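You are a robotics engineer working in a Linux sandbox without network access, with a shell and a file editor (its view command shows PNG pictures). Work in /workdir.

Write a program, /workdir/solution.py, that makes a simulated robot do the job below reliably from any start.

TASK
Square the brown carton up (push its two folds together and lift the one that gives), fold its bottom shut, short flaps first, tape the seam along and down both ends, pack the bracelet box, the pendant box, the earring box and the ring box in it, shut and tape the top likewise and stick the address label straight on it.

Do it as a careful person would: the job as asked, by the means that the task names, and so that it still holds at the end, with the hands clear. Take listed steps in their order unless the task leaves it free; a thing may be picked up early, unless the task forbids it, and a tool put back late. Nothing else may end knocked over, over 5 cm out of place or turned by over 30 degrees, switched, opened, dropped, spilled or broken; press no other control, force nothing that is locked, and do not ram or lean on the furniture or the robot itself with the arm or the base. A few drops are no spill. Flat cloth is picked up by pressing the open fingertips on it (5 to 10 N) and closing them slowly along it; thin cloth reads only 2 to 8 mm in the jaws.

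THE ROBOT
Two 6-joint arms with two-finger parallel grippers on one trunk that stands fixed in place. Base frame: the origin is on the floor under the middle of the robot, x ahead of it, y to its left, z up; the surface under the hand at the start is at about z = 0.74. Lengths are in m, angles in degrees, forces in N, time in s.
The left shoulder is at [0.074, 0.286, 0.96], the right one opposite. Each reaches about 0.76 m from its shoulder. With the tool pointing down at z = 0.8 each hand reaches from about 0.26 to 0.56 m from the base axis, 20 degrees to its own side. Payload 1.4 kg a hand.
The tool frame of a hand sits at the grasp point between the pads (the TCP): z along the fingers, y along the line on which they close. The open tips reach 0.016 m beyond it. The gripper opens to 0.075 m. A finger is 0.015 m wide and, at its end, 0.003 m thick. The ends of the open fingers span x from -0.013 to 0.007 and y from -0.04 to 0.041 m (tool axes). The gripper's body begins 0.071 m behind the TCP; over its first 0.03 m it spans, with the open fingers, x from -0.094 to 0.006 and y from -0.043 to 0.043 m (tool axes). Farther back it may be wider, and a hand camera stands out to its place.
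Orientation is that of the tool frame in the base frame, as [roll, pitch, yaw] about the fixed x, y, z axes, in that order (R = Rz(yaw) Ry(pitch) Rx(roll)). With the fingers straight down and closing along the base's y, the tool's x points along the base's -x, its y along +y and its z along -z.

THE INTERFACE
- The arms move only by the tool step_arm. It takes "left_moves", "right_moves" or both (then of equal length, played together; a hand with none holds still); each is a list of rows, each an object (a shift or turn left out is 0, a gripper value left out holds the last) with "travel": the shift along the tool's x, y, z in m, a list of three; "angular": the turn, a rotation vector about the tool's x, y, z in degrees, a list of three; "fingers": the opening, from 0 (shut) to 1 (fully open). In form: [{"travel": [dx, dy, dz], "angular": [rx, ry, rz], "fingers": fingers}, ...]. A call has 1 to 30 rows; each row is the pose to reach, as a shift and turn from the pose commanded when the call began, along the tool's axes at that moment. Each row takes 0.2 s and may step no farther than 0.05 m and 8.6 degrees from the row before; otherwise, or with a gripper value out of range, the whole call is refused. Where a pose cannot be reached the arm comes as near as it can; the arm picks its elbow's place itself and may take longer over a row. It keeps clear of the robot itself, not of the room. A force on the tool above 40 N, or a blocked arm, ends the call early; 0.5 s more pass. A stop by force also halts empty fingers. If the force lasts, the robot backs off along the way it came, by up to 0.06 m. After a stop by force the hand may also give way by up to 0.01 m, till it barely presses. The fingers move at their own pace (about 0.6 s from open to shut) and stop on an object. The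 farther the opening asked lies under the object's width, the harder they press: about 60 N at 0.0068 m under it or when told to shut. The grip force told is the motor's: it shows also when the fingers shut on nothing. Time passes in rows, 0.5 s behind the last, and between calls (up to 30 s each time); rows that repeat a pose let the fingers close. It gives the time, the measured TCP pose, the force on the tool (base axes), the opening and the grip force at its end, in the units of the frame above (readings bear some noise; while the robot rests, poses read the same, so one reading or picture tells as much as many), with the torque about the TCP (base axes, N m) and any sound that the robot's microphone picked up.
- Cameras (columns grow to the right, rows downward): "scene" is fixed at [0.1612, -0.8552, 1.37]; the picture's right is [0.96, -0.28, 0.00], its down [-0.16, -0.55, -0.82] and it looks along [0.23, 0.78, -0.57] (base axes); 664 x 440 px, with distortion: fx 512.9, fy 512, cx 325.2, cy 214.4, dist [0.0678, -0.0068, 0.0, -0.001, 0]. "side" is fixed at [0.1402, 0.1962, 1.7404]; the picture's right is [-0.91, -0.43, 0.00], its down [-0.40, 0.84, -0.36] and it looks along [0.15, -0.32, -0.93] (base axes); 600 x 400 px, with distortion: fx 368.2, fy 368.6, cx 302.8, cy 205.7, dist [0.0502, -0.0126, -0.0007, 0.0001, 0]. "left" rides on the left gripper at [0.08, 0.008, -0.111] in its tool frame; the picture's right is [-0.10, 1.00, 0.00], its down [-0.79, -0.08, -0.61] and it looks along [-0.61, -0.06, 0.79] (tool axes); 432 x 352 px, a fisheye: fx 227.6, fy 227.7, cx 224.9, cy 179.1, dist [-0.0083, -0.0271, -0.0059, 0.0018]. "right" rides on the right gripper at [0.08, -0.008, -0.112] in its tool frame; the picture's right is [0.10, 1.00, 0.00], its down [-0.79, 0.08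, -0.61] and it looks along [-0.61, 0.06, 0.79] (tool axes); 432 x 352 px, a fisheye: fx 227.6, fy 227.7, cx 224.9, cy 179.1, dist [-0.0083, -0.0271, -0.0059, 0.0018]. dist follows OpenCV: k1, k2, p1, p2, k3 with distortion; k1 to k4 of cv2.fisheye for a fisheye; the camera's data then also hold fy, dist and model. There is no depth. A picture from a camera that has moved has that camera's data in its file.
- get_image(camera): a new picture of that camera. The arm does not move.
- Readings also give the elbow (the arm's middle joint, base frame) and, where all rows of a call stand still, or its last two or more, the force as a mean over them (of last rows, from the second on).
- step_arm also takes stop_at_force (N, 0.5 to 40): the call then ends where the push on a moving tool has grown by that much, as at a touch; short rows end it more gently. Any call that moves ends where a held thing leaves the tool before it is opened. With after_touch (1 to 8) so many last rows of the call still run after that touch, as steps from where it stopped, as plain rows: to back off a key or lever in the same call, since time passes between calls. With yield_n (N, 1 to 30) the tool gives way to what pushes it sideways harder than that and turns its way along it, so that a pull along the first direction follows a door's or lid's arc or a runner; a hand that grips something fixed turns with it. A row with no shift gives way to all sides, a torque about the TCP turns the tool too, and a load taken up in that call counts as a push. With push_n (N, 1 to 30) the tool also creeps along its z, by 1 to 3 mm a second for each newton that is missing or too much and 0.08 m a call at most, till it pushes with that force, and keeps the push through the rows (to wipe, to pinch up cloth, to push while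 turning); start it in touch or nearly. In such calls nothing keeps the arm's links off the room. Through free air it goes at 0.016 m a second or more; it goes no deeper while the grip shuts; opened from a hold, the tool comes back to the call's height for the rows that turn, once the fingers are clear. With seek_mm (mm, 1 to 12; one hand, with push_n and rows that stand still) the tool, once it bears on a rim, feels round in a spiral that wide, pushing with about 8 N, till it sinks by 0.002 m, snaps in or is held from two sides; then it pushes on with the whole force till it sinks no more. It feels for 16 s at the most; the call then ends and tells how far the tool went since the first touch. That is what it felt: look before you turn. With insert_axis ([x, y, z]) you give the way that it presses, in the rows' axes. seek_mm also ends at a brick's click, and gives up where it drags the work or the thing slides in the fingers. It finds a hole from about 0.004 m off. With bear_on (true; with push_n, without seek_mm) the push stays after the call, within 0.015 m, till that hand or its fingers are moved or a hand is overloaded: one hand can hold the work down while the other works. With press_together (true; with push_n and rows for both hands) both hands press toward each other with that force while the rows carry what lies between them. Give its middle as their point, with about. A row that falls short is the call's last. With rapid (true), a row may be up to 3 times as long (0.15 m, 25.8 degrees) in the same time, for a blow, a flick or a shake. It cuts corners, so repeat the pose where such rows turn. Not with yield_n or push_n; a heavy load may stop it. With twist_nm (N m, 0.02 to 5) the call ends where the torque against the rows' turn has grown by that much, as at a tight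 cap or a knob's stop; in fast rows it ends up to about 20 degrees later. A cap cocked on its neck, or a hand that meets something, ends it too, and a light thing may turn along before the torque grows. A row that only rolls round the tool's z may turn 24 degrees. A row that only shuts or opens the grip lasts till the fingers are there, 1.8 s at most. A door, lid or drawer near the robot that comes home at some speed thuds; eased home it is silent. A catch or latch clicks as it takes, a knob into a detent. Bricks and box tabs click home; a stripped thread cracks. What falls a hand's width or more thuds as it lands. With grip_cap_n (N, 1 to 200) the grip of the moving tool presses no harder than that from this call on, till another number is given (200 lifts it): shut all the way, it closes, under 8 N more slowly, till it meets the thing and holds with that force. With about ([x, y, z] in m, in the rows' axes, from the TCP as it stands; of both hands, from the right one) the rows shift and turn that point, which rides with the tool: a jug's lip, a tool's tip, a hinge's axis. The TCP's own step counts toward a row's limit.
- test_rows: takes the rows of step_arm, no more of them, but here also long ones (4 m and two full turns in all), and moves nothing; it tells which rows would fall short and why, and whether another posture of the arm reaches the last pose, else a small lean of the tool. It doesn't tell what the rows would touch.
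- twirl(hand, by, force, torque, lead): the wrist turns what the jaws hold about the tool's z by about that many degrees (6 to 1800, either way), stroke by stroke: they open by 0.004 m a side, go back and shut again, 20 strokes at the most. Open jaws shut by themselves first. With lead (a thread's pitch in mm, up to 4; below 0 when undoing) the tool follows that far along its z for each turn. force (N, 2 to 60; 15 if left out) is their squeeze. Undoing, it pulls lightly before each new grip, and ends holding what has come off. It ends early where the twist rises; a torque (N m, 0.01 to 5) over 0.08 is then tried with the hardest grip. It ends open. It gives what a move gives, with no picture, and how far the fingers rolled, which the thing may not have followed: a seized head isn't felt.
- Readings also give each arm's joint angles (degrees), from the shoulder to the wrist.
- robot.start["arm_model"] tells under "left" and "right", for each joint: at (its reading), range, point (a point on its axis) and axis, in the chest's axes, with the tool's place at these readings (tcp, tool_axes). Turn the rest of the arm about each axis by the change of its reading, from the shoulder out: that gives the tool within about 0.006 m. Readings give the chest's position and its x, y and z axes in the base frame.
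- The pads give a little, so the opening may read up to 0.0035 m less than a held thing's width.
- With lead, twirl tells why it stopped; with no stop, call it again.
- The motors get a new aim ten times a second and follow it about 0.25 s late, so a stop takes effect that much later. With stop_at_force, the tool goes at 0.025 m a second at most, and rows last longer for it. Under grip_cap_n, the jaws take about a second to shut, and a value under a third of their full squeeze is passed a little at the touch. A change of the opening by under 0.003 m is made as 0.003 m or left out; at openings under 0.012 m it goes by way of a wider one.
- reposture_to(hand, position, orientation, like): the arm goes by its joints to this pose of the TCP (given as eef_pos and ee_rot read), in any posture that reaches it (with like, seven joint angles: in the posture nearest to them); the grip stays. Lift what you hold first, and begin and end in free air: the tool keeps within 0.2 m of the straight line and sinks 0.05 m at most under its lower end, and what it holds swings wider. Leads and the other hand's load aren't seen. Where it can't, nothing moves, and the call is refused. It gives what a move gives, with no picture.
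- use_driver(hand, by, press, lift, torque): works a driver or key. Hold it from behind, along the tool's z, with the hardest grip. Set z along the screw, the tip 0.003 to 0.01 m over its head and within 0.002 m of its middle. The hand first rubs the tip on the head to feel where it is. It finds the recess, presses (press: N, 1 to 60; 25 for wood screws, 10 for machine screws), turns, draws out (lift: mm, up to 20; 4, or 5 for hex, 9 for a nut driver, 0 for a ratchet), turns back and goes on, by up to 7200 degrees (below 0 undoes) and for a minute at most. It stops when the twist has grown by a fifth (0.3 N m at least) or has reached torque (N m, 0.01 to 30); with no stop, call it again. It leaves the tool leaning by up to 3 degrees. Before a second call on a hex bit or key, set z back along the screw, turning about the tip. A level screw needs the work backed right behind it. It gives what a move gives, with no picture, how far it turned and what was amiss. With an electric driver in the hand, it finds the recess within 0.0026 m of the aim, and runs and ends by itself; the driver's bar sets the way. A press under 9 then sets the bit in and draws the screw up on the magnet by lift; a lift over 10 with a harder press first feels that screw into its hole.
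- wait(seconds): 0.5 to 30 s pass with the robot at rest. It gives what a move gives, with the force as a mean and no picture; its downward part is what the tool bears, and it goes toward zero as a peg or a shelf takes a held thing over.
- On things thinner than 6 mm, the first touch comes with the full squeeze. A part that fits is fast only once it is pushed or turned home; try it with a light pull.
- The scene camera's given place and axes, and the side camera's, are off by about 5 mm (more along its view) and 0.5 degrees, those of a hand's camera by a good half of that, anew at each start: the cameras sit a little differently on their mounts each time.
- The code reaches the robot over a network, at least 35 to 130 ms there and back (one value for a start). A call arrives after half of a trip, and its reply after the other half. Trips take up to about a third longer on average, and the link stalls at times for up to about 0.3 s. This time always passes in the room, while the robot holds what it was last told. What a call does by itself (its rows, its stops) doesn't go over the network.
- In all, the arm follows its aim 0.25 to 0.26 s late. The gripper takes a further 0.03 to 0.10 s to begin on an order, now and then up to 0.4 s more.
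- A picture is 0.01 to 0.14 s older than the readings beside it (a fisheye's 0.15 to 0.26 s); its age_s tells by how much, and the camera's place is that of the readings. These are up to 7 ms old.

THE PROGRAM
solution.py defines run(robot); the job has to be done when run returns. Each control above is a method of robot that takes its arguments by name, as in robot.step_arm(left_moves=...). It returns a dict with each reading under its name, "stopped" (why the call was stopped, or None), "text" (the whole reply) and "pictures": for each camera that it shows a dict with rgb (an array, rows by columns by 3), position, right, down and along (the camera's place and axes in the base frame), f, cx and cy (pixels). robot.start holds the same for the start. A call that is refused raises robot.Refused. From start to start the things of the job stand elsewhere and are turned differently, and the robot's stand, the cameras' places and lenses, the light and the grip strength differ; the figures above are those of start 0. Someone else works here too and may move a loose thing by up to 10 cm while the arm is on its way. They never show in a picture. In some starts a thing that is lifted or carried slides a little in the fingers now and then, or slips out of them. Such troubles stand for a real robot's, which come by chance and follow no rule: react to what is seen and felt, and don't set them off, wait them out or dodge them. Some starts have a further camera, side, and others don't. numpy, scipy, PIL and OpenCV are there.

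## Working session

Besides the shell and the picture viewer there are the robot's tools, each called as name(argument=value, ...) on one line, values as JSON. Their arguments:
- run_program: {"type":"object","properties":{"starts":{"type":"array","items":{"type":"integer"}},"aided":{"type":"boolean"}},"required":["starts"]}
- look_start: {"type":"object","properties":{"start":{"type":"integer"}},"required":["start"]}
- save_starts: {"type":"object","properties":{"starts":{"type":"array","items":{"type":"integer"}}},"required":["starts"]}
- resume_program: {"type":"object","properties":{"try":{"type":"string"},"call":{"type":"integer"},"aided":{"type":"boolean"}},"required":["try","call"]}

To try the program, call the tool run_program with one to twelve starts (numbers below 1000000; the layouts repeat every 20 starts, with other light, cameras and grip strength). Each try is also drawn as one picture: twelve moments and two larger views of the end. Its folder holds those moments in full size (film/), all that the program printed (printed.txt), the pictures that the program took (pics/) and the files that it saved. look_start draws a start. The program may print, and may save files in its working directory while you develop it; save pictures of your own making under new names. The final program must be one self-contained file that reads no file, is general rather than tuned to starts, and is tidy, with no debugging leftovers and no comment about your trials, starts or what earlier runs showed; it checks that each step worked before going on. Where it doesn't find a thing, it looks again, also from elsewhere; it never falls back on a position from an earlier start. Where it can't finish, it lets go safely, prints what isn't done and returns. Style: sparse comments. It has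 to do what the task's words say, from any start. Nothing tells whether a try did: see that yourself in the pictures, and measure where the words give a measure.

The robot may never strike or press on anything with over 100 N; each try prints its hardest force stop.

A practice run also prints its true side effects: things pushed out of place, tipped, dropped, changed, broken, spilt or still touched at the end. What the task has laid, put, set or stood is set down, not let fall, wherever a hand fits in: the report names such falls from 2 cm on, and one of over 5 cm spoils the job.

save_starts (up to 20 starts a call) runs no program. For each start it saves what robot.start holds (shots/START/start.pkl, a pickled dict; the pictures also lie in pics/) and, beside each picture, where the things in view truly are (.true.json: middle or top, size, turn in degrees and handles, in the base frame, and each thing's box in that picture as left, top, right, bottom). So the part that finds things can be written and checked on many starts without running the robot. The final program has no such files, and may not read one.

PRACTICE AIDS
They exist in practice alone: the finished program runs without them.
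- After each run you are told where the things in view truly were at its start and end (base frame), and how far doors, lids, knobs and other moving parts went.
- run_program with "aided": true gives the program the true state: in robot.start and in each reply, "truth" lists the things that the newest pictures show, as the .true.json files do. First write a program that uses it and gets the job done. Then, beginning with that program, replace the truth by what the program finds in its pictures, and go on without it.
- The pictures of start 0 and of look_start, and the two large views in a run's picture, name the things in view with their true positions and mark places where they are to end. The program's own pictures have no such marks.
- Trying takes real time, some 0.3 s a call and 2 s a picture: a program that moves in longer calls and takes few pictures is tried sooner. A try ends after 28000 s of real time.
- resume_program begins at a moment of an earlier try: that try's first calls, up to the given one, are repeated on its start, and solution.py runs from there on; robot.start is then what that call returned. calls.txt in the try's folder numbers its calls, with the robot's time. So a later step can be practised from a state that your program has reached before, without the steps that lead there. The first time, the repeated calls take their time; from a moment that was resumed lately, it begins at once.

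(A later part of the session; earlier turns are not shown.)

```bash
cd /workdir; cat PARTS; wc -l src/*.py; cat src/base.py src/arms.py
```

```text
base arms vision things seeing room bench survey boxes squaring turning folding taping labelling job
   185 src/arms.py
   259 src/base.py
   133 src/bench.py
   185 src/boxes.py
   227 src/dev.py
   131 src/folding.py
   124 src/job.py
    77 src/labelling.py
   136 src/room.py
   157 src/seeing.py
   144 src/squaring.py
    61 src/survey.py
   195 src/taping.py
   130 src/things.py
   103 src/turning.py
   150 src/vision.py
     6 src/x.py
  2403 total
from contextlib import suppress
from copy import copy
from functools import lru_cache

import cv2
import numpy as np
from scipy import ndimage
from scipy.optimize import least_squares
from scipy.sparse.csgraph import dijkstra
from scipy.spatial.transform import Rotation as Rot

TABLE = 0.74
X, Y, Z = np.eye(3)
HANDS = ('left', 'right')
STIFFNESS = np.array([95.0, 95.0, 95.0, 29.0, 14.0, 13.0])
PLAY = np.array([0.15, 0.1, 0.0, 0.2, 0.3, 0.35])
DRAG = np.array([[0.5, 0.97, 0.87, 0.93, 0.9, 0.85], [0.45, 1.25, 1.17, 1.0, 0.87, 0.75]])


class Failed(Exception):
    pass


def require(condition, trouble):
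    if not condition:
        raise Failed(trouble)


def vec(*a):
    return np.array(a, float)


def unit(v):
    return np.asarray(v, float) / np.linalg.norm(v)


def turn(axis, deg):
    return cv2.Rodrigues(unit(axis) * np.radians(deg))[0]


def rotvec(R):
    return Rot.from_matrix(R).as_rotvec(degrees=True)


def wrap(a, period=360.0):
    return (a + period / 2) % period - period / 2


def frame(R=np.eye(3), p=(0, 0, 0)):
    T = np.eye(4)
    T[:3, :3], T[:3, 3] = R, p
    return T


def inv(T):
    return frame(T[:3, :3].T, -T[:3, :3].T @ T[:3, 3])


def at(T, pts):
    return np.asarray(pts, float) @ T[:3, :3].T + T[:3, 3]


def shifted(T, d):
    return frame(T[:3, :3], T[:3, 3] + d)


def tool(p, z, x):
    """Tool pose with the fingers along z and the camera side towards x."""
    z = unit(z)
    x = unit(np.asarray(x, float) - z * np.dot(x, z))
    return frame(np.column_stack([x, np.cross(z, x), z]), p)


def blend(A, B, s):
    w = Rot.from_matrix(A[:3, :3].T @ B[:3, :3]).as_rotvec()
    return frame(A[:3, :3] @ Rot.from_rotvec(w * s).as_matrix(), A[:3, 3] + s * (B[:3, 3] - A[:3, 3]))


def apart(A, B):
    return np.linalg.norm(A[:3, 3] - B[:3, 3]), np.linalg.norm(rotvec(A[:3, :3].T @ B[:3, :3]))


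def close(A, B, metres, degrees):
    return (apart(A, B) < vec(metres, degrees)).all()


def on_table(x, y, yaw):
    return frame(turn(Z, yaw), (x, y, TABLE))


def yaw_of(T):
    return np.degrees(np.arctan2(T[1, 0], T[0, 0]))


def fingertip(S, p, z, x):
    """As tool, in the axes of S, for the ends of the fingers."""
    T = S @ tool(p, z, x)
    return shifted(T, -0.016 * T[:3, 2])


def carried(T, pts):
    return pts @ np.swapaxes(T[..., :3, :3], -1, -2) + T[..., None, :3, 3]


def block(x, y, z):
    return np.array([(a, b, c) for a in x for b in y for c in z], float)


def cuboid(size):
    return block(*np.outer(size, (-0.5, 0.5)))


def skin(pieces, step=0.02):
    """Points along the edges of convex pieces with eight corners."""
    pts = []
    for piece in pieces:
        for i, p in enumerate(piece):
            for j in (i ^ 1, i ^ 2, i ^ 4):
                if i < j:
                    pts += list(np.linspace(p, piece[j], 2 + int(np.linalg.norm(piece[j] - p) / step)))
    pts = np.array(pts)
    return pts[np.unique(np.round(pts / (0.5 * step)), axis=0, return_index=True)[1]]


def solid(T, *size):
    return inv(T), vec(*size) / 2


def around(T, pts):
    """The block in the axes of T that holds some points given in them."""
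    return solid(T @ frame(p=(pts.min(0) + pts.max(0)) / 2), *np.ptp(pts, axis=0))


def gap_to(pts, solids, most=0.06):
    """Signed distance, up to most, from points (any leading shape) to the nearest of some blocks."""
    flat = pts.reshape(-1, 3)
    gap, columns = np.full(len(flat), most), np.ascontiguousarray(flat.T)
    for T, half in solids:
        middle, reach = inv(T)[:3, 3], half @ np.abs(T[:3, :3]) + most
        near = np.flatnonzero(np.abs(columns[2] - middle[2]) < reach[2])
        for i in (1, 0):
            near = near[np.abs(columns[i, near] - middle[i]) < reach[i]]
        d = np.abs(T[:3, :3] @ columns[:, near] + T[:3, 3:]) - half[:, None]
        gap[near] = np.minimum(gap[near], np.sqrt((np.maximum(d, 0) ** 2).sum(0)) + np.minimum(d.max(0), 0))
    return gap.reshape(pts.shape[:-1])


class Kinematics:
    JOINTS = [0, 1, 3, 4, 5, 6]

    def __init__(self, model, chest):
        pick = lambda key: np.array(model[key], float)[self.JOINTS]
        self.q0, self.limits = pick('at'), pick('range')
        self.points = pick('point') + chest
        self.axes = np.array([unit(a) for a in pick('axis')])
        axes = Rot.from_matrix(np.array(model['tool_axes']).T).as_matrix()
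        self.tcp = frame(axes, np.array(model['tcp']) + chest)
        self.cross = [np.cross(np.eye(3), a) for a in self.axes]
        level = vec(0, 0, 90, 0, 90, 0)
        p, T = self.joint_places(level), self.forward(level)
        self.shoulder, self.upper, self.fore, self.neck = p[1] - p[0], p[2, 2] - p[1, 2], p[3] - p[2], p[4, 0] - p[3, 0]
        self.hand, self.base = (T[:3, 3] - p[3] - self.neck * X) @ T[:3, :3], np.zeros(3)

    def move(self, shift):
        self.points, self.tcp, self.base = self.points + shift, shifted(self.tcp, shift), self.base + shift

    def chain(self, q):
        T, links = np.eye(4), []
        for K, p, a in zip(self.cross, self.points, np.radians(q - self.q0)):
            R = np.eye(3) + np.sin(a) * K + (1 - np.cos(a)) * K @ K
            T = T @ frame(R, p - R @ p)
            links.append(T)
        return links

    def forward(self, q):
        return self.chain(q)[-1] @ self.tcp

    def joint_places(self, q):
        return np.array([at(L, p) for L, p in zip(self.chain(q), self.points)])

    def jacobian(self, q):
        links = self.chain(q)
        T = links[-1] @ self.tcp
        axes = np.array([L[:3, :3] @ a for L, a in zip(links, self.axes)])
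        points = np.array([at(L, p) for L, p in zip(links, self.points)])
        return T, np.vstack([np.cross(axes, T[:3, 3] - points).T, axes.T])

    def posed(self, q):
        """Tool poses, and the places of shoulder, elbow, wrist bend and wrist, for joint angles of any leading shape."""
        q, side = np.radians(q)[..., None], self.axes[0, 2]
        bearing, lean, yaw, roll = side * q[..., 0, :], q[..., 1, :], side * (np.pi / 2 - q[..., 4, :]), side * q[..., 5, :]
        fore = lean + q[..., 2, :] - np.pi / 2
        pitch = fore + q[..., 3, :]
        out = X * np.cos(bearing) + Y * np.sin(bearing)
        along = lambda t: out * np.cos(t) - Z * np.sin(t)
        over = lambda t: along(t - np.pi / 2)
        shoulder = self.points[0] + out * self.shoulder[0] + Z * self.shoulder[2]
        elbow = shoulder + self.upper * over(lean)
        bend = elbow + self.fore[0] * along(fore) + self.fore[2] * over(fore)
        wrist = bend + self.neck * along(pitch)
        z = along(pitch) * np.cos(yaw) + np.cross(Z, out) * np.sin(yaw)
        x = -over(pitch) * np.cos(roll) - np.cross(z, over(pitch)) * np.sin(roll)
        T = np.zeros(z.shape[:-1] + (4, 4))
        T[..., :3, :], T[..., 3, 3] = np.stack([x, np.cross(z, x), z, wrist + self.hand[0] * x + self.hand[2] * z], -1), 1
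        links = [shoulder, elbow, bend - self.fore[0] * along(fore), bend, wrist, wrist + 0.05 * over(pitch)]
        return T, np.stack(links, -2)

    def solve(self, T, offset=0.0):
        """Joint angles for poses (any leading shape), and how many degrees are left to the nearest joint limit."""
        x, z = T[..., :3, 0], T[..., :3, 2]
        wrist = T[..., :3, 3] - self.hand[0] * x - self.hand[2] * z - self.points[0]
        bearing = np.arctan2(wrist[..., 1], wrist[..., 0])
        c, s = np.cos(bearing), np.sin(bearing)
        out, across = c * z[..., 0] + s * z[..., 1], c * z[..., 1] - s * z[..., 0]
        pitch, yaw = np.arctan2(-z[..., 2], out), np.arcsin(np.clip(across, -1, 1))
        up = np.stack([c * np.sin(pitch), s * np.sin(pitch), np.cos(pitch)], -1)
        roll = np.arctan2((T[..., :3, 1] * up).sum(-1), -(x * up).sum(-1))
        r = np.hypot(wrist[..., 0], wrist[..., 1]) - self.neck * np.cos(pitch) - self.shoulder[0]
        h = wrist[..., 2] + self.neck * np.sin(pitch) - self.shoulder[2]
        a, b = self.upper, np.hypot(self.fore[0], self.fore[2])
        stretch = (r * r + h * h - a * a - b * b) / (2 * a * b)
        bend = np.arccos(np.clip(stretch, -1, 1))
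        lean = np.arctan2(r, h) - np.arctan2(b * np.sin(bend), a + b * np.cos(bend))
        elbow = bend + np.arctan2(self.fore[2], self.fore[0])
        side = self.axes[0, 2]
        q = np.degrees(np.stack([side * bearing, lean, elbow, pitch - lean - elbow + np.pi / 2,
                                 np.pi / 2 - side * yaw, side * roll], -1))
        room = np.minimum(q - offset - self.limits[:, 0], self.limits[:, 1] - q + offset).min(-1)
        return q, np.minimum(room, (0.96 - stretch) * 100)


class View:
    """One picture with its camera model; T is the camera's pose (right, down, along)."""

    def __init__(self, pic):
        self.rgb = np.ascontiguousarray(pic['rgb'])
        R = np.column_stack([pic['right'], pic['down'], pic['along']])
        self.T = frame(Rot.from_matrix(R).as_matrix(), pic['position'])
        self.f = vec(pic['f'], pic.get('fy', pic['f']))
        self.c = vec(pic['cx'], pic['cy'])
        self.dist = np.array(pic.get('dist', np.zeros(5)), float)
        self.fisheye = pic.get('model') == 'fisheye'
        self.tints, self.doubt = {}, 1.5

    def project(self, pts, T=None):
        p = at(inv(self.T if T is None else T), pts)
        k = self.dist
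        if self.fisheye:
            r = np.maximum(np.hypot(p[..., 0], p[..., 1]), 1e-9)
            t = np.minimum(np.arctan2(r, p[..., 2]), 1.35)
            s = t * t
            xy = p[..., :2] * (t * (1 + s * (k[0] + s * (k[1] + s * (k[2] + s * k[3])))) / r)[..., None]
        else:
            x, y = (p[..., i] / np.maximum(p[..., 2], 1e-3) for i in (0, 1))
            s = np.minimum(x * x + y * y, 2.0)
            g = 1 + s * (k[0] + s * (k[1] + s * k[4]))
            xy = np.stack([x * g + 2 * k[2] * x * y + k[3] * (s + 2 * x * x),
                           y * g + 2 * k[3] * x * y + k[2] * (s + 2 * y * y)], -1)
        return xy * self.f + self.c
class Arms:
    """Moves the hands by true poses, making up for the joints' offsets, friction and softness."""

    def __init__(self, robot):
        self.robot, self.reply = robot, robot.start
        start = robot.start
        self.kin = {h: Kinematics(start['arm_model'][h], vec(*start['chest position'])) for h in HANDS}
        self.offset = {h: np.zeros(6) for h in HANDS}
        self.mount = {h: inv(self.read(h)) @ View(start['pictures'][h]).T for h in HANDS}
        self.fixed = {c: View(p).T for c, p in start['pictures'].items() if c not in HANDS}
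        self.given = {**self.mount, **self.fixed}
        self.drag = {h: DRAG.copy() for h in HANDS}
        self.heading = {h: np.zeros(6) for h in HANDS}
        self.load = dict.fromkeys(HANDS, (0.0, Z))
        self.sent, self.aim, self.push, self.trim, self.heard = {}, {}, {}, {}, []
        for hand in HANDS:
            self.rest(hand)

    def rest(self, hand):
        self.sent[hand] = self.read(hand)
        self.aim[hand] = self.joints(hand)
        self.push[hand] = np.zeros(6)
        self.trim[hand] = np.zeros(6)

    def read(self, hand):
        R = Rot.from_euler('xyz', self.reply[hand + '_ee_rot'], degrees=True).as_matrix()
        return frame(R, self.reply[hand + '_eef_pos'] + self.kin[hand].base)

    def motors(self, hand):
        return np.array(self.reply[hand + '_joint angles'])[Kinematics.JOINTS]

    def joints(self, hand):
        return self.motors(hand) + self.offset[hand] - PLAY * self.heading[hand]

    def pose(self, hand):
        return self.kin[hand].forward(self.joints(hand))

    def told(self, hand):
        return self.kin[hand].forward(self.aim[hand])

    def width(self, hand):
        return self.reply[hand + '_grip_width']

    def holds(self, hand, thickness):
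        return max(0.001, thickness - 0.006) < self.width(hand) < thickness + 0.005

    def look(self, camera):
        view = View(self.robot.get_image(camera=camera)['pictures'][camera])
        view.name, view.readings = camera, {h: (self.joints(h) - self.offset[h], self.width(h)) for h in HANDS}
        return self.placed(view)

    def placed(self, view):
        """The view with its camera and the arms where the present calibration puts them."""
        view.hands = {h: (q + self.offset[h], opening) for h, (q, opening) in view.readings.items()}
        name = view.name
        view.T = self.kin[name].forward(view.hands[name][0]) @ self.mount[name] if name in HANDS else self.fixed[name]
        return view

    def adjust(self, hand, offset, base, mount):
        shift = base - self.kin[hand].base
        self.kin[hand].move(shift)
        self.sent[hand], self.aim[hand] = shifted(self.sent[hand], shift), self.aim[hand] + offset - self.offset[hand]
        self.offset[hand], self.mount[hand] = offset, mount

    def resync(self, hand):
        """Makes the commanded pose known again after a stop; the hand has to be in free air."""
        T = self.read(hand)
        self.reply = self.robot.reposture_to(hand=hand, position=self.reply[hand + '_eef_pos'],
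                                             orientation=self.reply[hand + '_ee_rot'], like=self.reply[hand + '_joint angles'])
        self.rest(hand)
        self.sent[hand] = T

    def wait(self, seconds=0.5):
        self.reply = self.robot.wait(seconds=seconds)

    def solve(self, hand, goal):
        return self.kin[hand].solve(goal, self.offset[hand])

    def commands(self, hand, path, push):
        """For each point of a joint path: the point, the joints' headings and the pose to ask of the motors."""
        kin, heading, reached, out = self.kin[hand], self.heading[hand], self.joints(hand), []
        for i, q in enumerate(path):
            moving = np.abs(q - reached) > 0.15
            heading, reached = np.where(moving, np.sign(q - reached), heading), np.where(moving, q, reached)
            self.trim[hand] = self.trim[hand] * np.exp(-np.abs(q - (path[i - 1] if i else self.aim[hand])).max() / 25)
            wrench = self.push[hand] + (push - self.push[hand]) * (i + 1) / len(path)
            T, J = kin.jacobian(q)
            weight, centre = self.load[hand]
            wrench = wrench + weight * np.r_[Z, np.cross(T[:3, :3] @ centre, Z)]
            motor = q - self.offset[hand] + self.trim[hand] + np.degrees(J.T @ wrench / STIFFNESS)
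            motor += heading * (PLAY + np.where(heading > 0, *self.drag[hand]))
            out.append((q, heading, kin.forward(np.clip(motor, kin.limits[:, 0] + 0.5, kin.limits[:, 1] - 0.5))))
        self.push[hand] = push
        return out

    def play(self, paths, fingers=None, push=None, **options):
        """Runs lists of joint angles, one a row, while the force or wrench that a hand exerts changes to push."""
        n = max(len(p) for p in paths.values())
        push = {h: np.r_[push[h], 0, 0, 0][:6] if push and h in push else self.push[h] for h in paths}
        plan = {h: self.commands(h, p + p[-1:] * (n - len(p)), push[h]) for h, p in paths.items()}
        rows, last = [], dict(self.sent)
        for i in range(n):
            parts = 1 + int(max(max(apart(last[h], plan[h][i][2]) / vec(0.048, 8.2)) for h in paths))
            rows += [{h: (*plan[h][i][:2], blend(last[h], plan[h][i][2], (k + 1) / parts)) for h in paths}
                     for k in range(parts)]
            last = {h: plan[h][i][2] for h in paths}
        while rows:
            count = len(rows) if len(rows) <= 30 else min(30, len(rows) - 6)
            count = next((i for i in range(1, count) for h in paths if apart(self.sent[h], rows[i][h][2])[1] > 160), count)
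            now, rows = rows[:count], rows[count:]
            moves = {}
            for hand in paths:
                steps = [inv(self.sent[hand]) @ row[hand][2] for row in now]
                moves[hand + '_moves'] = [{'travel': D[:3, 3].tolist(), 'angular': rotvec(D[:3, :3]).tolist()}
                                          for D in steps]
                if fingers and hand in fingers:
                    moves[hand + '_moves'][0]['fingers'] = float(np.clip(fingers[hand] / 0.075, 0, 1))
            self.reply = self.robot.step_arm(**moves, **options)
            self.heard += [line for line in self.reply['text'].splitlines() if line.startswith('heard')]
            for hand in paths:
                self.aim[hand], self.heading[hand], self.sent[hand] = now[-1][hand]
            stop = self.reply['stopped'] or next((k for k in self.reply if 'out of reach' in k), None)
            if stop:
                for hand in paths:
                    self.rest(hand)
                raise Failed(stop)

    def learn(self, hand, rate=0.25):
        """Refines the joints' friction from where a move through free air has ended."""
        error = np.clip((self.aim[hand] - self.joints(hand)) * self.heading[hand], -0.6, 0.6)
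        self.drag[hand] += rate * error * np.array([self.heading[hand] > 0, self.heading[hand] < 0])

    def correct(self, *hands):
        """Carries what the last move through free air fell short by into the following moves."""
        for hand in hands:
            self.trim[hand] = self.trim[hand] + 0.8 * np.clip(self.aim[hand] - self.joints(hand), -2, 2)

    def settle(self, *hands, within=0.003):
        """Brings hands in free air nearer to where they were told to be."""
        for _ in range(3):
            off = [h for h in hands if apart(self.pose(h), self.told(h))[0] > within]
            if off:
                self.correct(*off)
                self.play({h: [self.aim[h]] * 2 for h in off})

    def go(self, speed=0.2, spin=35.0, fingers=None, hold=0, **options):
        """Moves one or both hands through waypoints, side by side, at speed (m/s) and spin (deg/s)."""
        ways = {h: options.pop(h) for h in HANDS if h in options}
        ways = {h: [self.told(h)] + (list(w) if isinstance(w, list) else [w]) for h, w in ways.items()}
        legs = max(len(w) for w in ways.values()) - 1
        ways = {h: w + w[-1:] * (legs + 1 - len(w)) for h, w in ways.items()}
        cost = [max(max(apart(w[i], w[i + 1]) / vec(speed, spin)) for w in ways.values()) / 0.2 + 1e-6
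                for i in range(legs)]
        ends = np.r_[0, np.cumsum(cost)]
        marks = np.interp(np.linspace(0, ends[-1], int(np.ceil(ends[-1])) + 1)[1:], ends, np.arange(legs + 1))
        index = np.minimum(marks.astype(int), legs - 1)
        paths = {}
        for hand, w in ways.items():
            path, slack = self.solve(hand, np.array([blend(w[i], w[i + 1], s - i) for i, s in zip(index, marks)]))
            require(slack.min() > -3, f'the {hand} arm cannot reach that far')
            paths[hand] = list(path) + [path[-1]] * hold
        if fingers is not None and not isinstance(fingers, dict):
            fingers = dict.fromkeys(ways, fingers)
        self.play(paths, fingers, **options)

    def swing(self, rate=40.0, fingers=None, hold=0, **goals):
        """Moves straight in joint space to joint angles, or through a list of them."""
        paths = {}
        for hand, way in goals.items():
            path = [self.aim[hand]]
            for q in way if isinstance(way, list) else [way]:
                n = 1 + int(np.abs((q - path[-1]) * vec(1.3, 1.3, 1, 1, 1, 0.8)).max() / rate / 0.2)
                path += list(np.linspace(path[-1], q, n + 1)[1:])
            paths[hand] = path[1:] + path[-1:] * hold
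        if fingers is not None and not isinstance(fingers, dict):
            fingers = dict.fromkeys(goals, fingers)
        self.play(paths, fingers)

    def grip(self, hand, opening, most=200):
        self.play({hand: [self.aim[hand]] * (1 if most == 200 else 5)}, {hand: opening}, grip_cap_n=most)

    def press(self, **forces):
        """Changes the downward force (N) of hands that stay where they are."""
        self.play({h: [self.aim[h]] * 3 for h in forces}, push={h: -f * Z for h, f in forces.items()})
```

```bash
cd /workdir; cat src/vision.py src/things.py src/seeing.py
```

```text
def bilinear(image, px):
    m = px.astype(np.float32)
    return cv2.remap(image, m[..., 0], m[..., 1], cv2.INTER_LINEAR, borderMode=cv2.BORDER_CONSTANT, borderValue=np.nan)


def nudge(T, d):
    """T shifted by d[:3] (m) and turned by d[3:] (degrees) about its own origin."""
    return frame(Rot.from_rotvec(d[3:], degrees=True).as_matrix() @ T[:3, :3], T[:3, 3] + d[:3])


def hand_shape(opening):
    """Convex pieces of a hand in its tool frame."""
    pieces = [block((-0.094, 0.007), (-0.045, 0.045), (-0.1, -0.071)),
              block((-0.075, -0.014), (-0.03, 0.03), (-0.21, -0.1)),
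              block((0.068, 0.103), (-0.02, 0.02), (-0.142, -0.105)),
              block((-0.015, 0.07), (-0.012, 0.012), (-0.145, -0.125))]
    for side in (-1, 1):
        y = lambda thick: side * (opening / 2 + vec(0, thick))
        pieces.append(np.vstack([block((-0.006, 0.007), y(0.003), (0.016,)), block((-0.056, 0.007), y(0.028), (-0.05,))]))
        pieces.append(block((-0.094, 0.007), side * (opening / 2 + vec(-0.015, 0.028)), (-0.072, -0.05)))
    return pieces


def silhouette(view, pieces, grow=0):
    mask = np.zeros(view.rgb.shape[:2], np.uint8)
    for piece in pieces:
        s = np.linspace(0, 1, 5)[:, None, None, None]
        pts = (s * piece[:, None] + (1 - s) * piece[None]).reshape(-1, 3)
        local = at(inv(view.T), pts)
        pts = pts[local[:, 2] > 0.25 * np.linalg.norm(local, axis=1)]
        if len(pts) > 2:
            cv2.fillConvexPoly(mask, cv2.convexHull(np.round(view.project(pts)).astype(np.int32)), 1)
    return cv2.dilate(mask, np.ones((2 * grow + 1,) * 2, np.uint8)) > 0


def robot_mask(arms, view):
    """Pixels that the robot hides, or that lie outside a fisheye's circle."""
    pieces = []
    for hand, (q, opening) in view.hands.items():
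        kin = arms.kin[hand]
        if hand == view.name:
            shape = hand_shape(opening)
            pieces += [at(view.T @ inv(arms.mount[hand]), p) for p in shape[:2] + shape[4:]]
            continue
        pieces += [at(kin.forward(q), p) for p in hand_shape(opening)]
        joints = kin.joint_places(q)
        cube = block(*[(-0.042, 0.042)] * 3)
        pieces += [np.vstack([a + cube, b + cube]) for a, b in zip(joints, joints[1:])]
    mask = silhouette(view, pieces, 4)
    if view.fisheye:
        v, u = np.indices(mask.shape)
        mask |= np.hypot((u - view.c[0]) / view.f[0], (v - view.c[1]) / view.f[1]) > 0.97
    return mask


def brownness(arms, view):
    rgb = cv2.GaussianBlur(view.rgb.astype(np.float32), (0, 0), 0.6)
    image = rgb[..., 0] - rgb[..., 2]
    image[robot_mask(arms, view)] = np.nan
    return image


def samples(segments, step=0.006):
    pts, dirs = [], []
    for p, q in np.asarray(segments, float):
        n = max(1, int(np.linalg.norm(q - p) / step))
        pts.append(p + np.outer((np.arange(n) + 0.5) / n, q - p))
        dirs.append(np.tile(unit(q - p), (n, 1)))
    return np.vstack(pts), np.vstack(dirs)


def find_edges(image, px, normals, reach):
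    """Where the image falls most steeply along each normal, and by how much."""
    s = np.arange(-reach - 1, reach + 1.01, 0.5)
    profile = bilinear(image, px[:, None] + normals[:, None] * s[None, :, None])
    fall = np.nan_to_num(profile[:, :-4] - profile[:, 4:])
    k, i = np.clip((fall * (1 - 0.3 * (s[2:-2] / reach) ** 2)).argmax(1), 1, fall.shape[1] - 2), np.arange(len(px))
    a, b, c = fall[i, k - 1], fall[i, k], fall[i, k + 1]
    shift = s[k + 2] + 0.25 * np.clip((a - c) / np.minimum(a - 2 * b + c, -1e-6), -2, 2)
    return px + normals * shift[:, None], b * (a != 0) * (c != 0)


def locate_camera(view, image, pts, dirs, reaches=(30, 20, 12, 7, 4, 3)):
    """Corrects a camera's pose from a known anticlockwise outline; returns it, its information and the share found."""
    d, scale = np.zeros(6), vec(0.02, 0.02, 0.02, 5, 5, 5)
    for reach in reaches:
        px = view.project(pts, nudge(view.T, d))
        t = view.project(pts + 0.001 * dirs, nudge(view.T, d)) - px
        normals = np.column_stack([-t[:, 1], t[:, 0]]) / np.linalg.norm(t, axis=1, keepdims=True)
        found, strength = find_edges(image, px, normals, reach)
        ok = strength > max(3, 0.3 * np.percentile(strength, 80))
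        miss = lambda d: np.r_[((view.project(pts[ok], nudge(view.T, d)) - found[ok]) * normals[ok]).sum(1), 0.5 * d / scale]
        fit = least_squares(miss, d, loss='soft_l1' if reach > 7 else 'cauchy', f_scale=max(reach / 8, 0.5),
                            x_scale=scale, max_nfev=15)
        d = fit.x
    return nudge(view.T, d), fit.jac.T @ fit.jac, np.sum(np.abs(fit.fun[:-6]) < 1) / len(pts)


def flat_outline():
    corners = [(-0.0975, -0.119), (0.2385, -0.119), (0.2385, -0.05), (0.2415, -0.046), (0.2415, 0.046), (0.2385, 0.05),
               (0.2385, 0.119), (-0.0975, 0.119), (-0.0975, 0.05), (-0.1005, 0.044), (-0.1005, -0.044), (-0.0975, -0.05)]
    segments = [((*p, 0), (*q, 0)) for p, q in zip(corners, corners[1:] + corners[:1]) if np.hypot(*np.subtract(p, q)) > 0.02]
    pts, dirs = samples(segments)
    pts[:, 2] = np.interp(pts[:, 0], (-0.1, 0.04), (0.0065, 0.0115))
    return pts, dirs


def twist(A, B):
    return np.r_[A[:3, 3] - B[:3, 3], rotvec(A[:3, :3] @ B[:3, :3].T)]


def calibrate(arms, sightings, flat):
    """Joint offsets, camera places and the flat carton's pose that best explain the cameras' poses relative to it."""
    names = list(HANDS) + list(arms.fixed)
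    spread = np.r_[0.05, 0.05, 10, [0.7, 0.7, 0.7, 3, 3, 3] * 2, [0.002] * 3 + [0.3] * 3, [0.002] * 3 + [0.3] * 3,
                   ([0.005] * 3 + [0.5] * 3) * len(arms.fixed), [0.003] * 6]
    weights = []
    for name, q, _, information in sightings:
        noise = np.linalg.inv(information) * 2 + np.diag(vec(0.001, 0.001, 0.001, 0.1, 0.1, 0.1) ** 2)
        if name in HANDS:
            T, J = arms.kin[name].jacobian(q)
            J[:3] += np.cross(J[3:].T, T[:3, :3] @ arms.mount[name][:3, 3]).T
            J[:3] *= np.pi / 180
            noise += J @ np.diag(vec(0.1, 0.15, 0.15, 0.3, 0.3, 0.5) ** 2) @ J.T
        weights.append(np.linalg.cholesky(np.linalg.inv(noise)).T)

    def unpack(x):
        x = x * spread
        cameras = {n: nudge(arms.given[n], x[15 + 6 * i:21 + 6 * i]) for i, n in enumerate(names)}
        # The fingertips lie nearer to their readings than the wrist's offsets alone would put them.
        bases = dict(left=x[-6:-3] + (0.0041 * x[6], -0.0022 * x[7], 0), right=x[-3:] + (0.0041 * x[12], 0.0022 * x[13], 0))
        return on_table(*(x[:3] + (*flat[:2, 3], yaw_of(flat)))), dict(left=x[3:9], right=x[9:15]), bases, cameras

    def miss(x):
        carton, offset, bases, cameras = unpack(x)
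        errors = []
        for (name, q, seen, _), W in zip(sightings, weights):
            T = cameras[name]
            if name in HANDS:
                T = shifted(arms.kin[name].forward(q + offset[name]), bases[name] - arms.kin[name].base) @ T
            errors.append(W @ twist(T, carton @ seen))
        return np.r_[np.concatenate(errors), x]

    rough = least_squares(miss, np.zeros(len(spread)), loss='soft_l1', f_scale=2.0, max_nfev=6)
    fit = least_squares(miss, rough.x, loss='cauchy', f_scale=3.0, max_nfev=20)
    flat, offset, bases, cameras = unpack(fit.x)
    for hand in HANDS:
        arms.adjust(hand, offset[hand], bases[hand], cameras[hand])
    arms.fixed = {c: cameras[c] for c in arms.fixed}
    return flat
LONG, WIDE, FLAP, BOARD = 0.2, 0.14, 0.0715, 0.0035
HALF = vec(0.1035, 0.1195, 0.0735)
HIGH, LOW, FLOOR, FEEDER = 0.1675, 0.098, 0.0075, 0.075
BOXES = {'bracelet box': (0.12, 0.042, 0.026), 'pendant box': (0.08, 0.056, 0.03),
         'earring box': (0.066, 0.052, 0.028), 'ring box': (0.05, 0.05, 0.038)}
TINTS = {'carton': lambda u, v, l: np.minimum(2 * u + 0.1, -v) / 0.25,
         'tape gun': lambda u, v, l: (u - 0.15) / 0.3,
         'bracelet box': lambda u, v, l: (-u - 0.7 * np.abs(v)) / 0.2,
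         'pendant box': lambda u, v, l: (v - np.maximum(u, 0) - 0.04) / 0.13,
         'earring box': lambda u, v, l: (l - 0.05) / 0.3 * (np.hypot(u, v) < 0.25),
         'ring box': lambda u, v, l: (u + 1.5 * np.minimum(v, 0)) / 0.35,
         'label': lambda u, v, l: (l + 0.1) / 0.4 * (np.hypot(u, v) < 0.25),
         'table': lambda u, v, l: np.minimum(2 - np.hypot(u, v) / 0.09, 5 - np.abs(l + 0.2) / 0.1)}


def plates(skew=90.0, mouth=(0, 0, 0, 0), foot=(0, 0, 0, 0)):
    """Pose and size of each wall and its two flaps, seen from the wall that lies on the table; the mouth is towards -y."""
    parts, corner = [], vec(-LONG / 2, 0, BOARD)
    for k in range(4):
        length, half = ((LONG, 0.048), (WIDE, 0.044))[k % 2]
        R = turn(Y, -(skew * (k % 2) + 180 * (k // 2)))
        wall = frame(R, corner + R @ vec(length / 2, 0, -BOARD / 2))
        corner = corner + R[:, 0] * length
        parts.append((wall, vec(length, 2 * half, BOARD)))
        for side, folds in ((-1, mouth), (1, foot)):
            crease = frame(turn(X, side * folds[k]), (0, side * half, 0))
            parts.append((wall @ crease @ frame(p=(0, side * FLAP / 2, 0)), vec(length - 0.005, FLAP, BOARD)))
    return parts


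class Thing:
    """Something made of blocks (pose, size), whose shape may depend on settings that are known to within spread."""
    spread, turns = (), range(-60, 61, 15)

    def __init__(self, name, T, settings=()):
        self.name, self.T, self.settings = name, T, vec(*settings)

    def moved(self, T, settings=None):
        thing = copy(self)
        thing.T, thing.settings = T, self.settings if settings is None else vec(*settings)
        return thing

    def corners(self):
        return np.vstack([at(P, cuboid(size)) for P, size in self.shape(*self.settings)])

    def extent(self):
        """Corners of the blocks that the arms have to keep off."""
        corners = np.vstack([self.corners(), (0, 0, 0)])
        return [block(*zip(corners.min(0), corners.max(0)))]

    def bulk(self):
        return [around(self.T, piece) for piece in self.extent()]


class Lying(Thing):
    """The carton, flat or opened, on one of its long walls."""
    spread = (10,)

    def __init__(self, T, skew, taped=False):
        super().__init__('carton', T, [skew])
        self.taped = taped

    def shape(self, skew):
        return plates(skew, foot=[90 * self.taped] * 4)


class Standing(Thing):
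    """The carton, mouth up, on its open lower flaps (HIGH) or on its taped bottom (LOW)."""
    spread = (3, 4, 4, 4, 4)

    def __init__(self, T, height, folds=(0, 0, 0, 0)):
        super().__init__('carton', T, [90, *folds])
        self.height = height

    def shape(self, skew, *folds):
        middle = vec(0, 0, BOARD) + turn(Y, -skew) @ X * WIDE / 2
        upright = frame(turn(X, -90), (0, 0, self.height - 0.048)) @ frame(p=-middle)
        return [(upright @ P, size) for P, size in plates(skew, folds, [90 * (self.height == LOW)] * 4)]

    @property
    def mouth(self):
        return self.T @ frame(p=self.height * Z)

    @property
    def folds(self):
        return self.settings[1:]

    def folded(self, angles):
        return self.moved(self.T, [self.settings[0]] + [angles.get(k, a) for k, a in enumerate(self.folds)])


class Box(Thing):
    turns = range(-90, 90, 15)

    def __init__(self, name, T, size):
        super().__init__(name, T)
        self.size = vec(*size)

    def shape(self):
        shown = 0.002 if self.name == 'earring box' else self.size[2]  # its sides look like the table
        return [(frame(p=(0, 0, self.size[2] - shown / 2)), vec(*self.size[:2], shown))]


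class Gun(Thing):
    turns = range(-180, 180, 15)

    def shape(self):
        roll = [(frame(turn(Z, a), (0.033, 0.0075, 0.029)), vec(0.109, 0.0292, 0.048)) for a in range(0, 180, 30)]
        handle = frame(p=(-0.093, -0.018, 0.029)), vec(0.12, 0.022, 0.03)
        return roll + [handle]

    def extent(self):
        return [block((-0.153, -0.02), (-0.03, -0.006), (0.012, 0.046)), block((-0.018, 0.084), (-0.045, 0.06), (0, 0.058)),
                block((0.084, 0.154), (-0.063, -0.015), (0, 0.058))]


class Label(Thing):
    """Its x runs from the end that hangs over the feeder to the end that sticks on it."""

    def __init__(self, T, height):
        super().__init__('label', T)
        self.height = height

    def shape(self):
        return [(frame(p=(0, 0, self.height - 0.0005)), vec(0.1, 0.06, 0.001))]


class Feeder(Thing):
    def shape(self):
        return [(frame(p=(0.033, 0, FEEDER / 2)), vec(0.118, 0.12, FEEDER))]
GRID = np.stack(np.meshgrid(np.arange(0.1, 0.76, 0.01), np.arange(-0.66, 0.42, 0.01), TABLE, indexing='ij'), -1)[:, :, 0]


def pixels(image, px):
    """Nearest pixels; those outside the picture count as hidden."""
    u, v = (np.clip(np.round(px[..., i]), 0, image.shape[1 - i] - 1).astype(int) for i in (0, 1))
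    return image[v, u]


def colours(view, hidden, table):
    """Redness, blueness and lightness of each pixel against the table's, and the table's colour in this picture."""
    r, g, b = np.log(cv2.GaussianBlur(view.rgb.astype(np.float32), (0, 0), 0.7) + 8).transpose(2, 0, 1)
    image = np.dstack([r - g, b - g, g])
    image[hidden] = image[[0, -1]] = image[:, [0, -1]] = np.nan
    seen = pixels(image, view.project(GRID[18:50, 14:92].reshape(-1, 3)))
    for _ in range(4):
        alike = seen[np.hypot(*(seen - table)[:, :2].T) < 0.09]
        if len(alike) > 60:
            table = np.median(alike, axis=0)
    return image - table.astype(np.float32), table


def tint(view, name):
    """How much (0 to 1) each pixel has the colour of the named thing; NaN where the robot is in the way."""
    if name not in view.tints:
        view.tints[name] = np.clip(TINTS[name](*view.colours.transpose(2, 0, 1)), 0, 1).astype(np.float32)
    return view.tints[name]


def tint_at(views, name, pts):
    """The mean tint, over views and the last axis of some points; hidden ones count for little."""
    values = np.concatenate([pixels(tint(view, name), view.project(pts)) for view in views], -1)
    return np.nansum(values, -1) / (np.isfinite(values).sum(-1) + 0.2 * pts.shape[-2])


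def hits(eye, pts, solids):
    """Whether the rays from eye through some points meet any of some blocks."""
    met = np.zeros(pts.shape[:-1], bool)
    for T, half in solids:
        origin, ray = at(T, eye), (pts - eye) @ T[:3, :3].T + 1e-12
        a, b = (-half - origin) / ray, (half - origin) / ray
        met |= np.minimum(a, b).max(-1).clip(0) < np.maximum(a, b).min(-1)
    return met


class Outline:
    """Points along the edges of a thing's blocks."""

    def __init__(self, thing, inset=0.0):
        parts, rows = thing.shape(*thing.settings), []
        step = np.clip(np.ptp(thing.corners(), axis=0).max() / 25, 0.004, 0.01)
        for i, (_, size) in enumerate(parts):
            for axis in np.flatnonzero(size > step):
                ticks, n = [(-0.5, 0.5)] * 3, int(size[axis] / step)
                ticks[axis] = (np.arange(n) + 0.5) / n - 0.5
                rows += [(i, axis, *p) for p in block(*ticks) * np.maximum(size - 2 * inset, 0)]
        rows = np.array(rows)
        self.owner, self.axis, self.local = rows[:, 0].astype(int), rows[:, 1].astype(int), rows[:, 2:]

    def placed(self, thing):
        """The points, their edges' directions and the blocks, for the thing as it lies."""
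        parts = [(thing.T @ P, size) for P, size in thing.shape(*thing.settings)]
        poses = np.array([P for P, _ in parts])
        pts = carried(poses[self.owner], self.local[:, None])[:, 0]
        return pts, poses[self.owner, :3, self.axis], [solid(P, *size) for P, size in parts]


def inside_points(thing):
    pts = Outline(thing, 0.007).placed(thing.moved(np.eye(4)))[0]
    pts = pts[np.unique(np.round(pts / (0.012, 0.012, 0.06)), axis=0, return_index=True)[1]]
    return pts[np.random.default_rng(0).permutation(len(pts))[:40]]


def contour(view, pts, dirs, solids, others):
    """Which edge points lie on the silhouette, clear of other things, and their outward normals in the picture."""
    eye = view.T[:3, 3]
    aside = np.cross(pts - eye, dirs)
    aside /= np.linalg.norm(aside, axis=1, keepdims=True) + 1e-12
    inside = hits(eye, pts + aside * vec(-0.006, -0.0008, 0.0008, 0.006)[:, None, None], solids).astype(int)
    outward = vec(1, 1, -1, -1) @ inside / 2
    keep = np.flatnonzero(np.abs(outward) == 1)
    keep = keep[~hits(eye, pts[keep], [(T, half + 0.004) for T, half in others])]
    px = view.project(pts[keep])
    along = view.project(pts[keep] + 0.001 * dirs[keep]) - px
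    normals = along[:, ::-1] * (-1, 1) / (np.linalg.norm(along, axis=1, keepdims=True) + 1e-12)
    out = view.project(pts[keep] + 0.001 * (outward[:, None] * aside)[keep]) - px
    return keep, normals * np.sign((normals * out).sum(1, keepdims=True))


def fit(thing, views, others, pivot=None):
    """The thing shifted and turned in the xy plane of pivot, and set, so that its silhouettes match the pictures.

    It is given the share of its edges that were found, how much of its colour shows, and a doubt (m) about its place."""
    pivot = thing.T if pivot is None else pivot
    outline, spread = Outline(thing), vec(0.03, 0.03, 20, *thing.spread)
    n = len(spread)

    def varied(x):
        d = x[:n] * spread
        return thing.moved(pivot @ frame(turn(Z, d[2]), (d[0], d[1], 0)) @ inv(pivot) @ thing.T, thing.settings + d[3:])

    x = np.zeros(n + 2 * len(views))
    for reach in (0.022, 0.014, 0.008, 0.005, 0.004):
        pts, dirs, solids = outline.placed(varied(x))
        nudged = np.array([outline.placed(varied(x + 0.02 * e))[0] for e in np.eye(n, len(x))])
        rows = [np.zeros((0, len(x) + 3))]
        for j, view in enumerate(views):
            keep, normals = contour(view, pts, dirs, solids, others)
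            image, px = tint(view, thing.name), view.project(pts[keep])
            shown = np.isfinite([pixels(image, px + s * normals) for s in (-4, 0, 4)]).all(0)
            if shown.sum() < 6:
                continue
            keep, normals, px = keep[shown], normals[shown], px[shown]
            scale = view.f[0] / np.median(np.linalg.norm(pts[keep] - view.T[:3, 3], axis=1))
            slack, own = view.doubt * np.hypot(0.001 * scale, 0.003 * view.f[0]), slice(n + 2 * j, n + 2 * j + 2)
            J = np.zeros((len(keep), len(x)))
            J[:, :n], J[:, own] = ((view.project(nudged[:, keep]) - px) * normals).sum(-1).T / 0.02, slack * normals
            px = px + slack * x[own]
            found, strength = find_edges(image, px, normals, max(3, round(reach * scale)))
            noise = max(0.8, 0.001 * scale)
            weight = (strength > 0.18) * min(1, 30 / len(keep))
            rows.append(np.column_stack([J / noise, ((found - px) * normals).sum(1) / noise, weight, strength > 0.18]))
        rows = np.vstack(rows)
        J, (miss, weight, strong), step = rows[:, :-3], rows[:, -3:].T, np.zeros(len(x))
        for width in np.geomspace(500 * reach, max(1.2, 120 * reach), 5):
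            weighted = J.T * weight / (1 + ((miss - J @ step) / width) ** 2)
            information = weighted @ J + np.eye(len(x))
            step = np.linalg.solve(information, weighted @ miss - x)
        x = x + step
    found = varied(x)
    found.share = strong @ (np.abs(miss - J @ step) < 2) / (len(miss) + 6) - 0.01 * np.mean(x ** 2)
    found.colour = tint_at(views, thing.name, at(found.T, inside_points(found)))
    lever = np.ptp(thing.corners(), axis=0).max() / 2
    found.doubt = np.sqrt(np.diag(np.linalg.inv(information))[:3] @ (spread[:3] * (1, 1, np.radians(lever))) ** 2)
    return found


def hunt(thing, views, spots, count=3):
    """The likeliest few poses of a thing, of those at some spots, by its colour there and round it."""
    inner = inside_points(thing)
    low, high = thing.corners().min(0) - 0.014, thing.corners().max(0) + 0.014
    outer = block(*np.linspace(low[:2], high[:2], 5).T, (low[2] + 0.014,))
    outer = outer[((outer[:, :2] == low[:2]) | (outer[:, :2] == high[:2])).any(1)]
    core = tint_at(views, thing.name, spots[:, None] + block((-0.013, 0.013), (-0.013, 0.013), (inner[:, 2].mean(),)))
    spots = spots[core >= 0.6 * core.max()]
    spots = spots[::1 + len(spots) // 500]
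    poses = np.array([[frame(turn(Z, yaw_of(thing.T) + a)) for a in thing.turns]] * len(spots))
    poses[..., :3, 3] = spots[:, None]
    poses = poses.reshape(-1, 4, 4)
    scores = tint_at(views, thing.name, carried(poses, inner)) - 0.8 * tint_at(views, thing.name, carried(poses, outer))
    likely = []
    for _ in range(count):
        T = poses[scores.argmax()]
        likely.append(thing.moved(T))
        near = np.linalg.norm(poses[:, :3, 3] - T[:3, 3], axis=1) < 0.035
        scores[near & (np.abs(poses[:, :3, 0] @ T[:3, 0]) > 0.85)] = -1
    return likely
```

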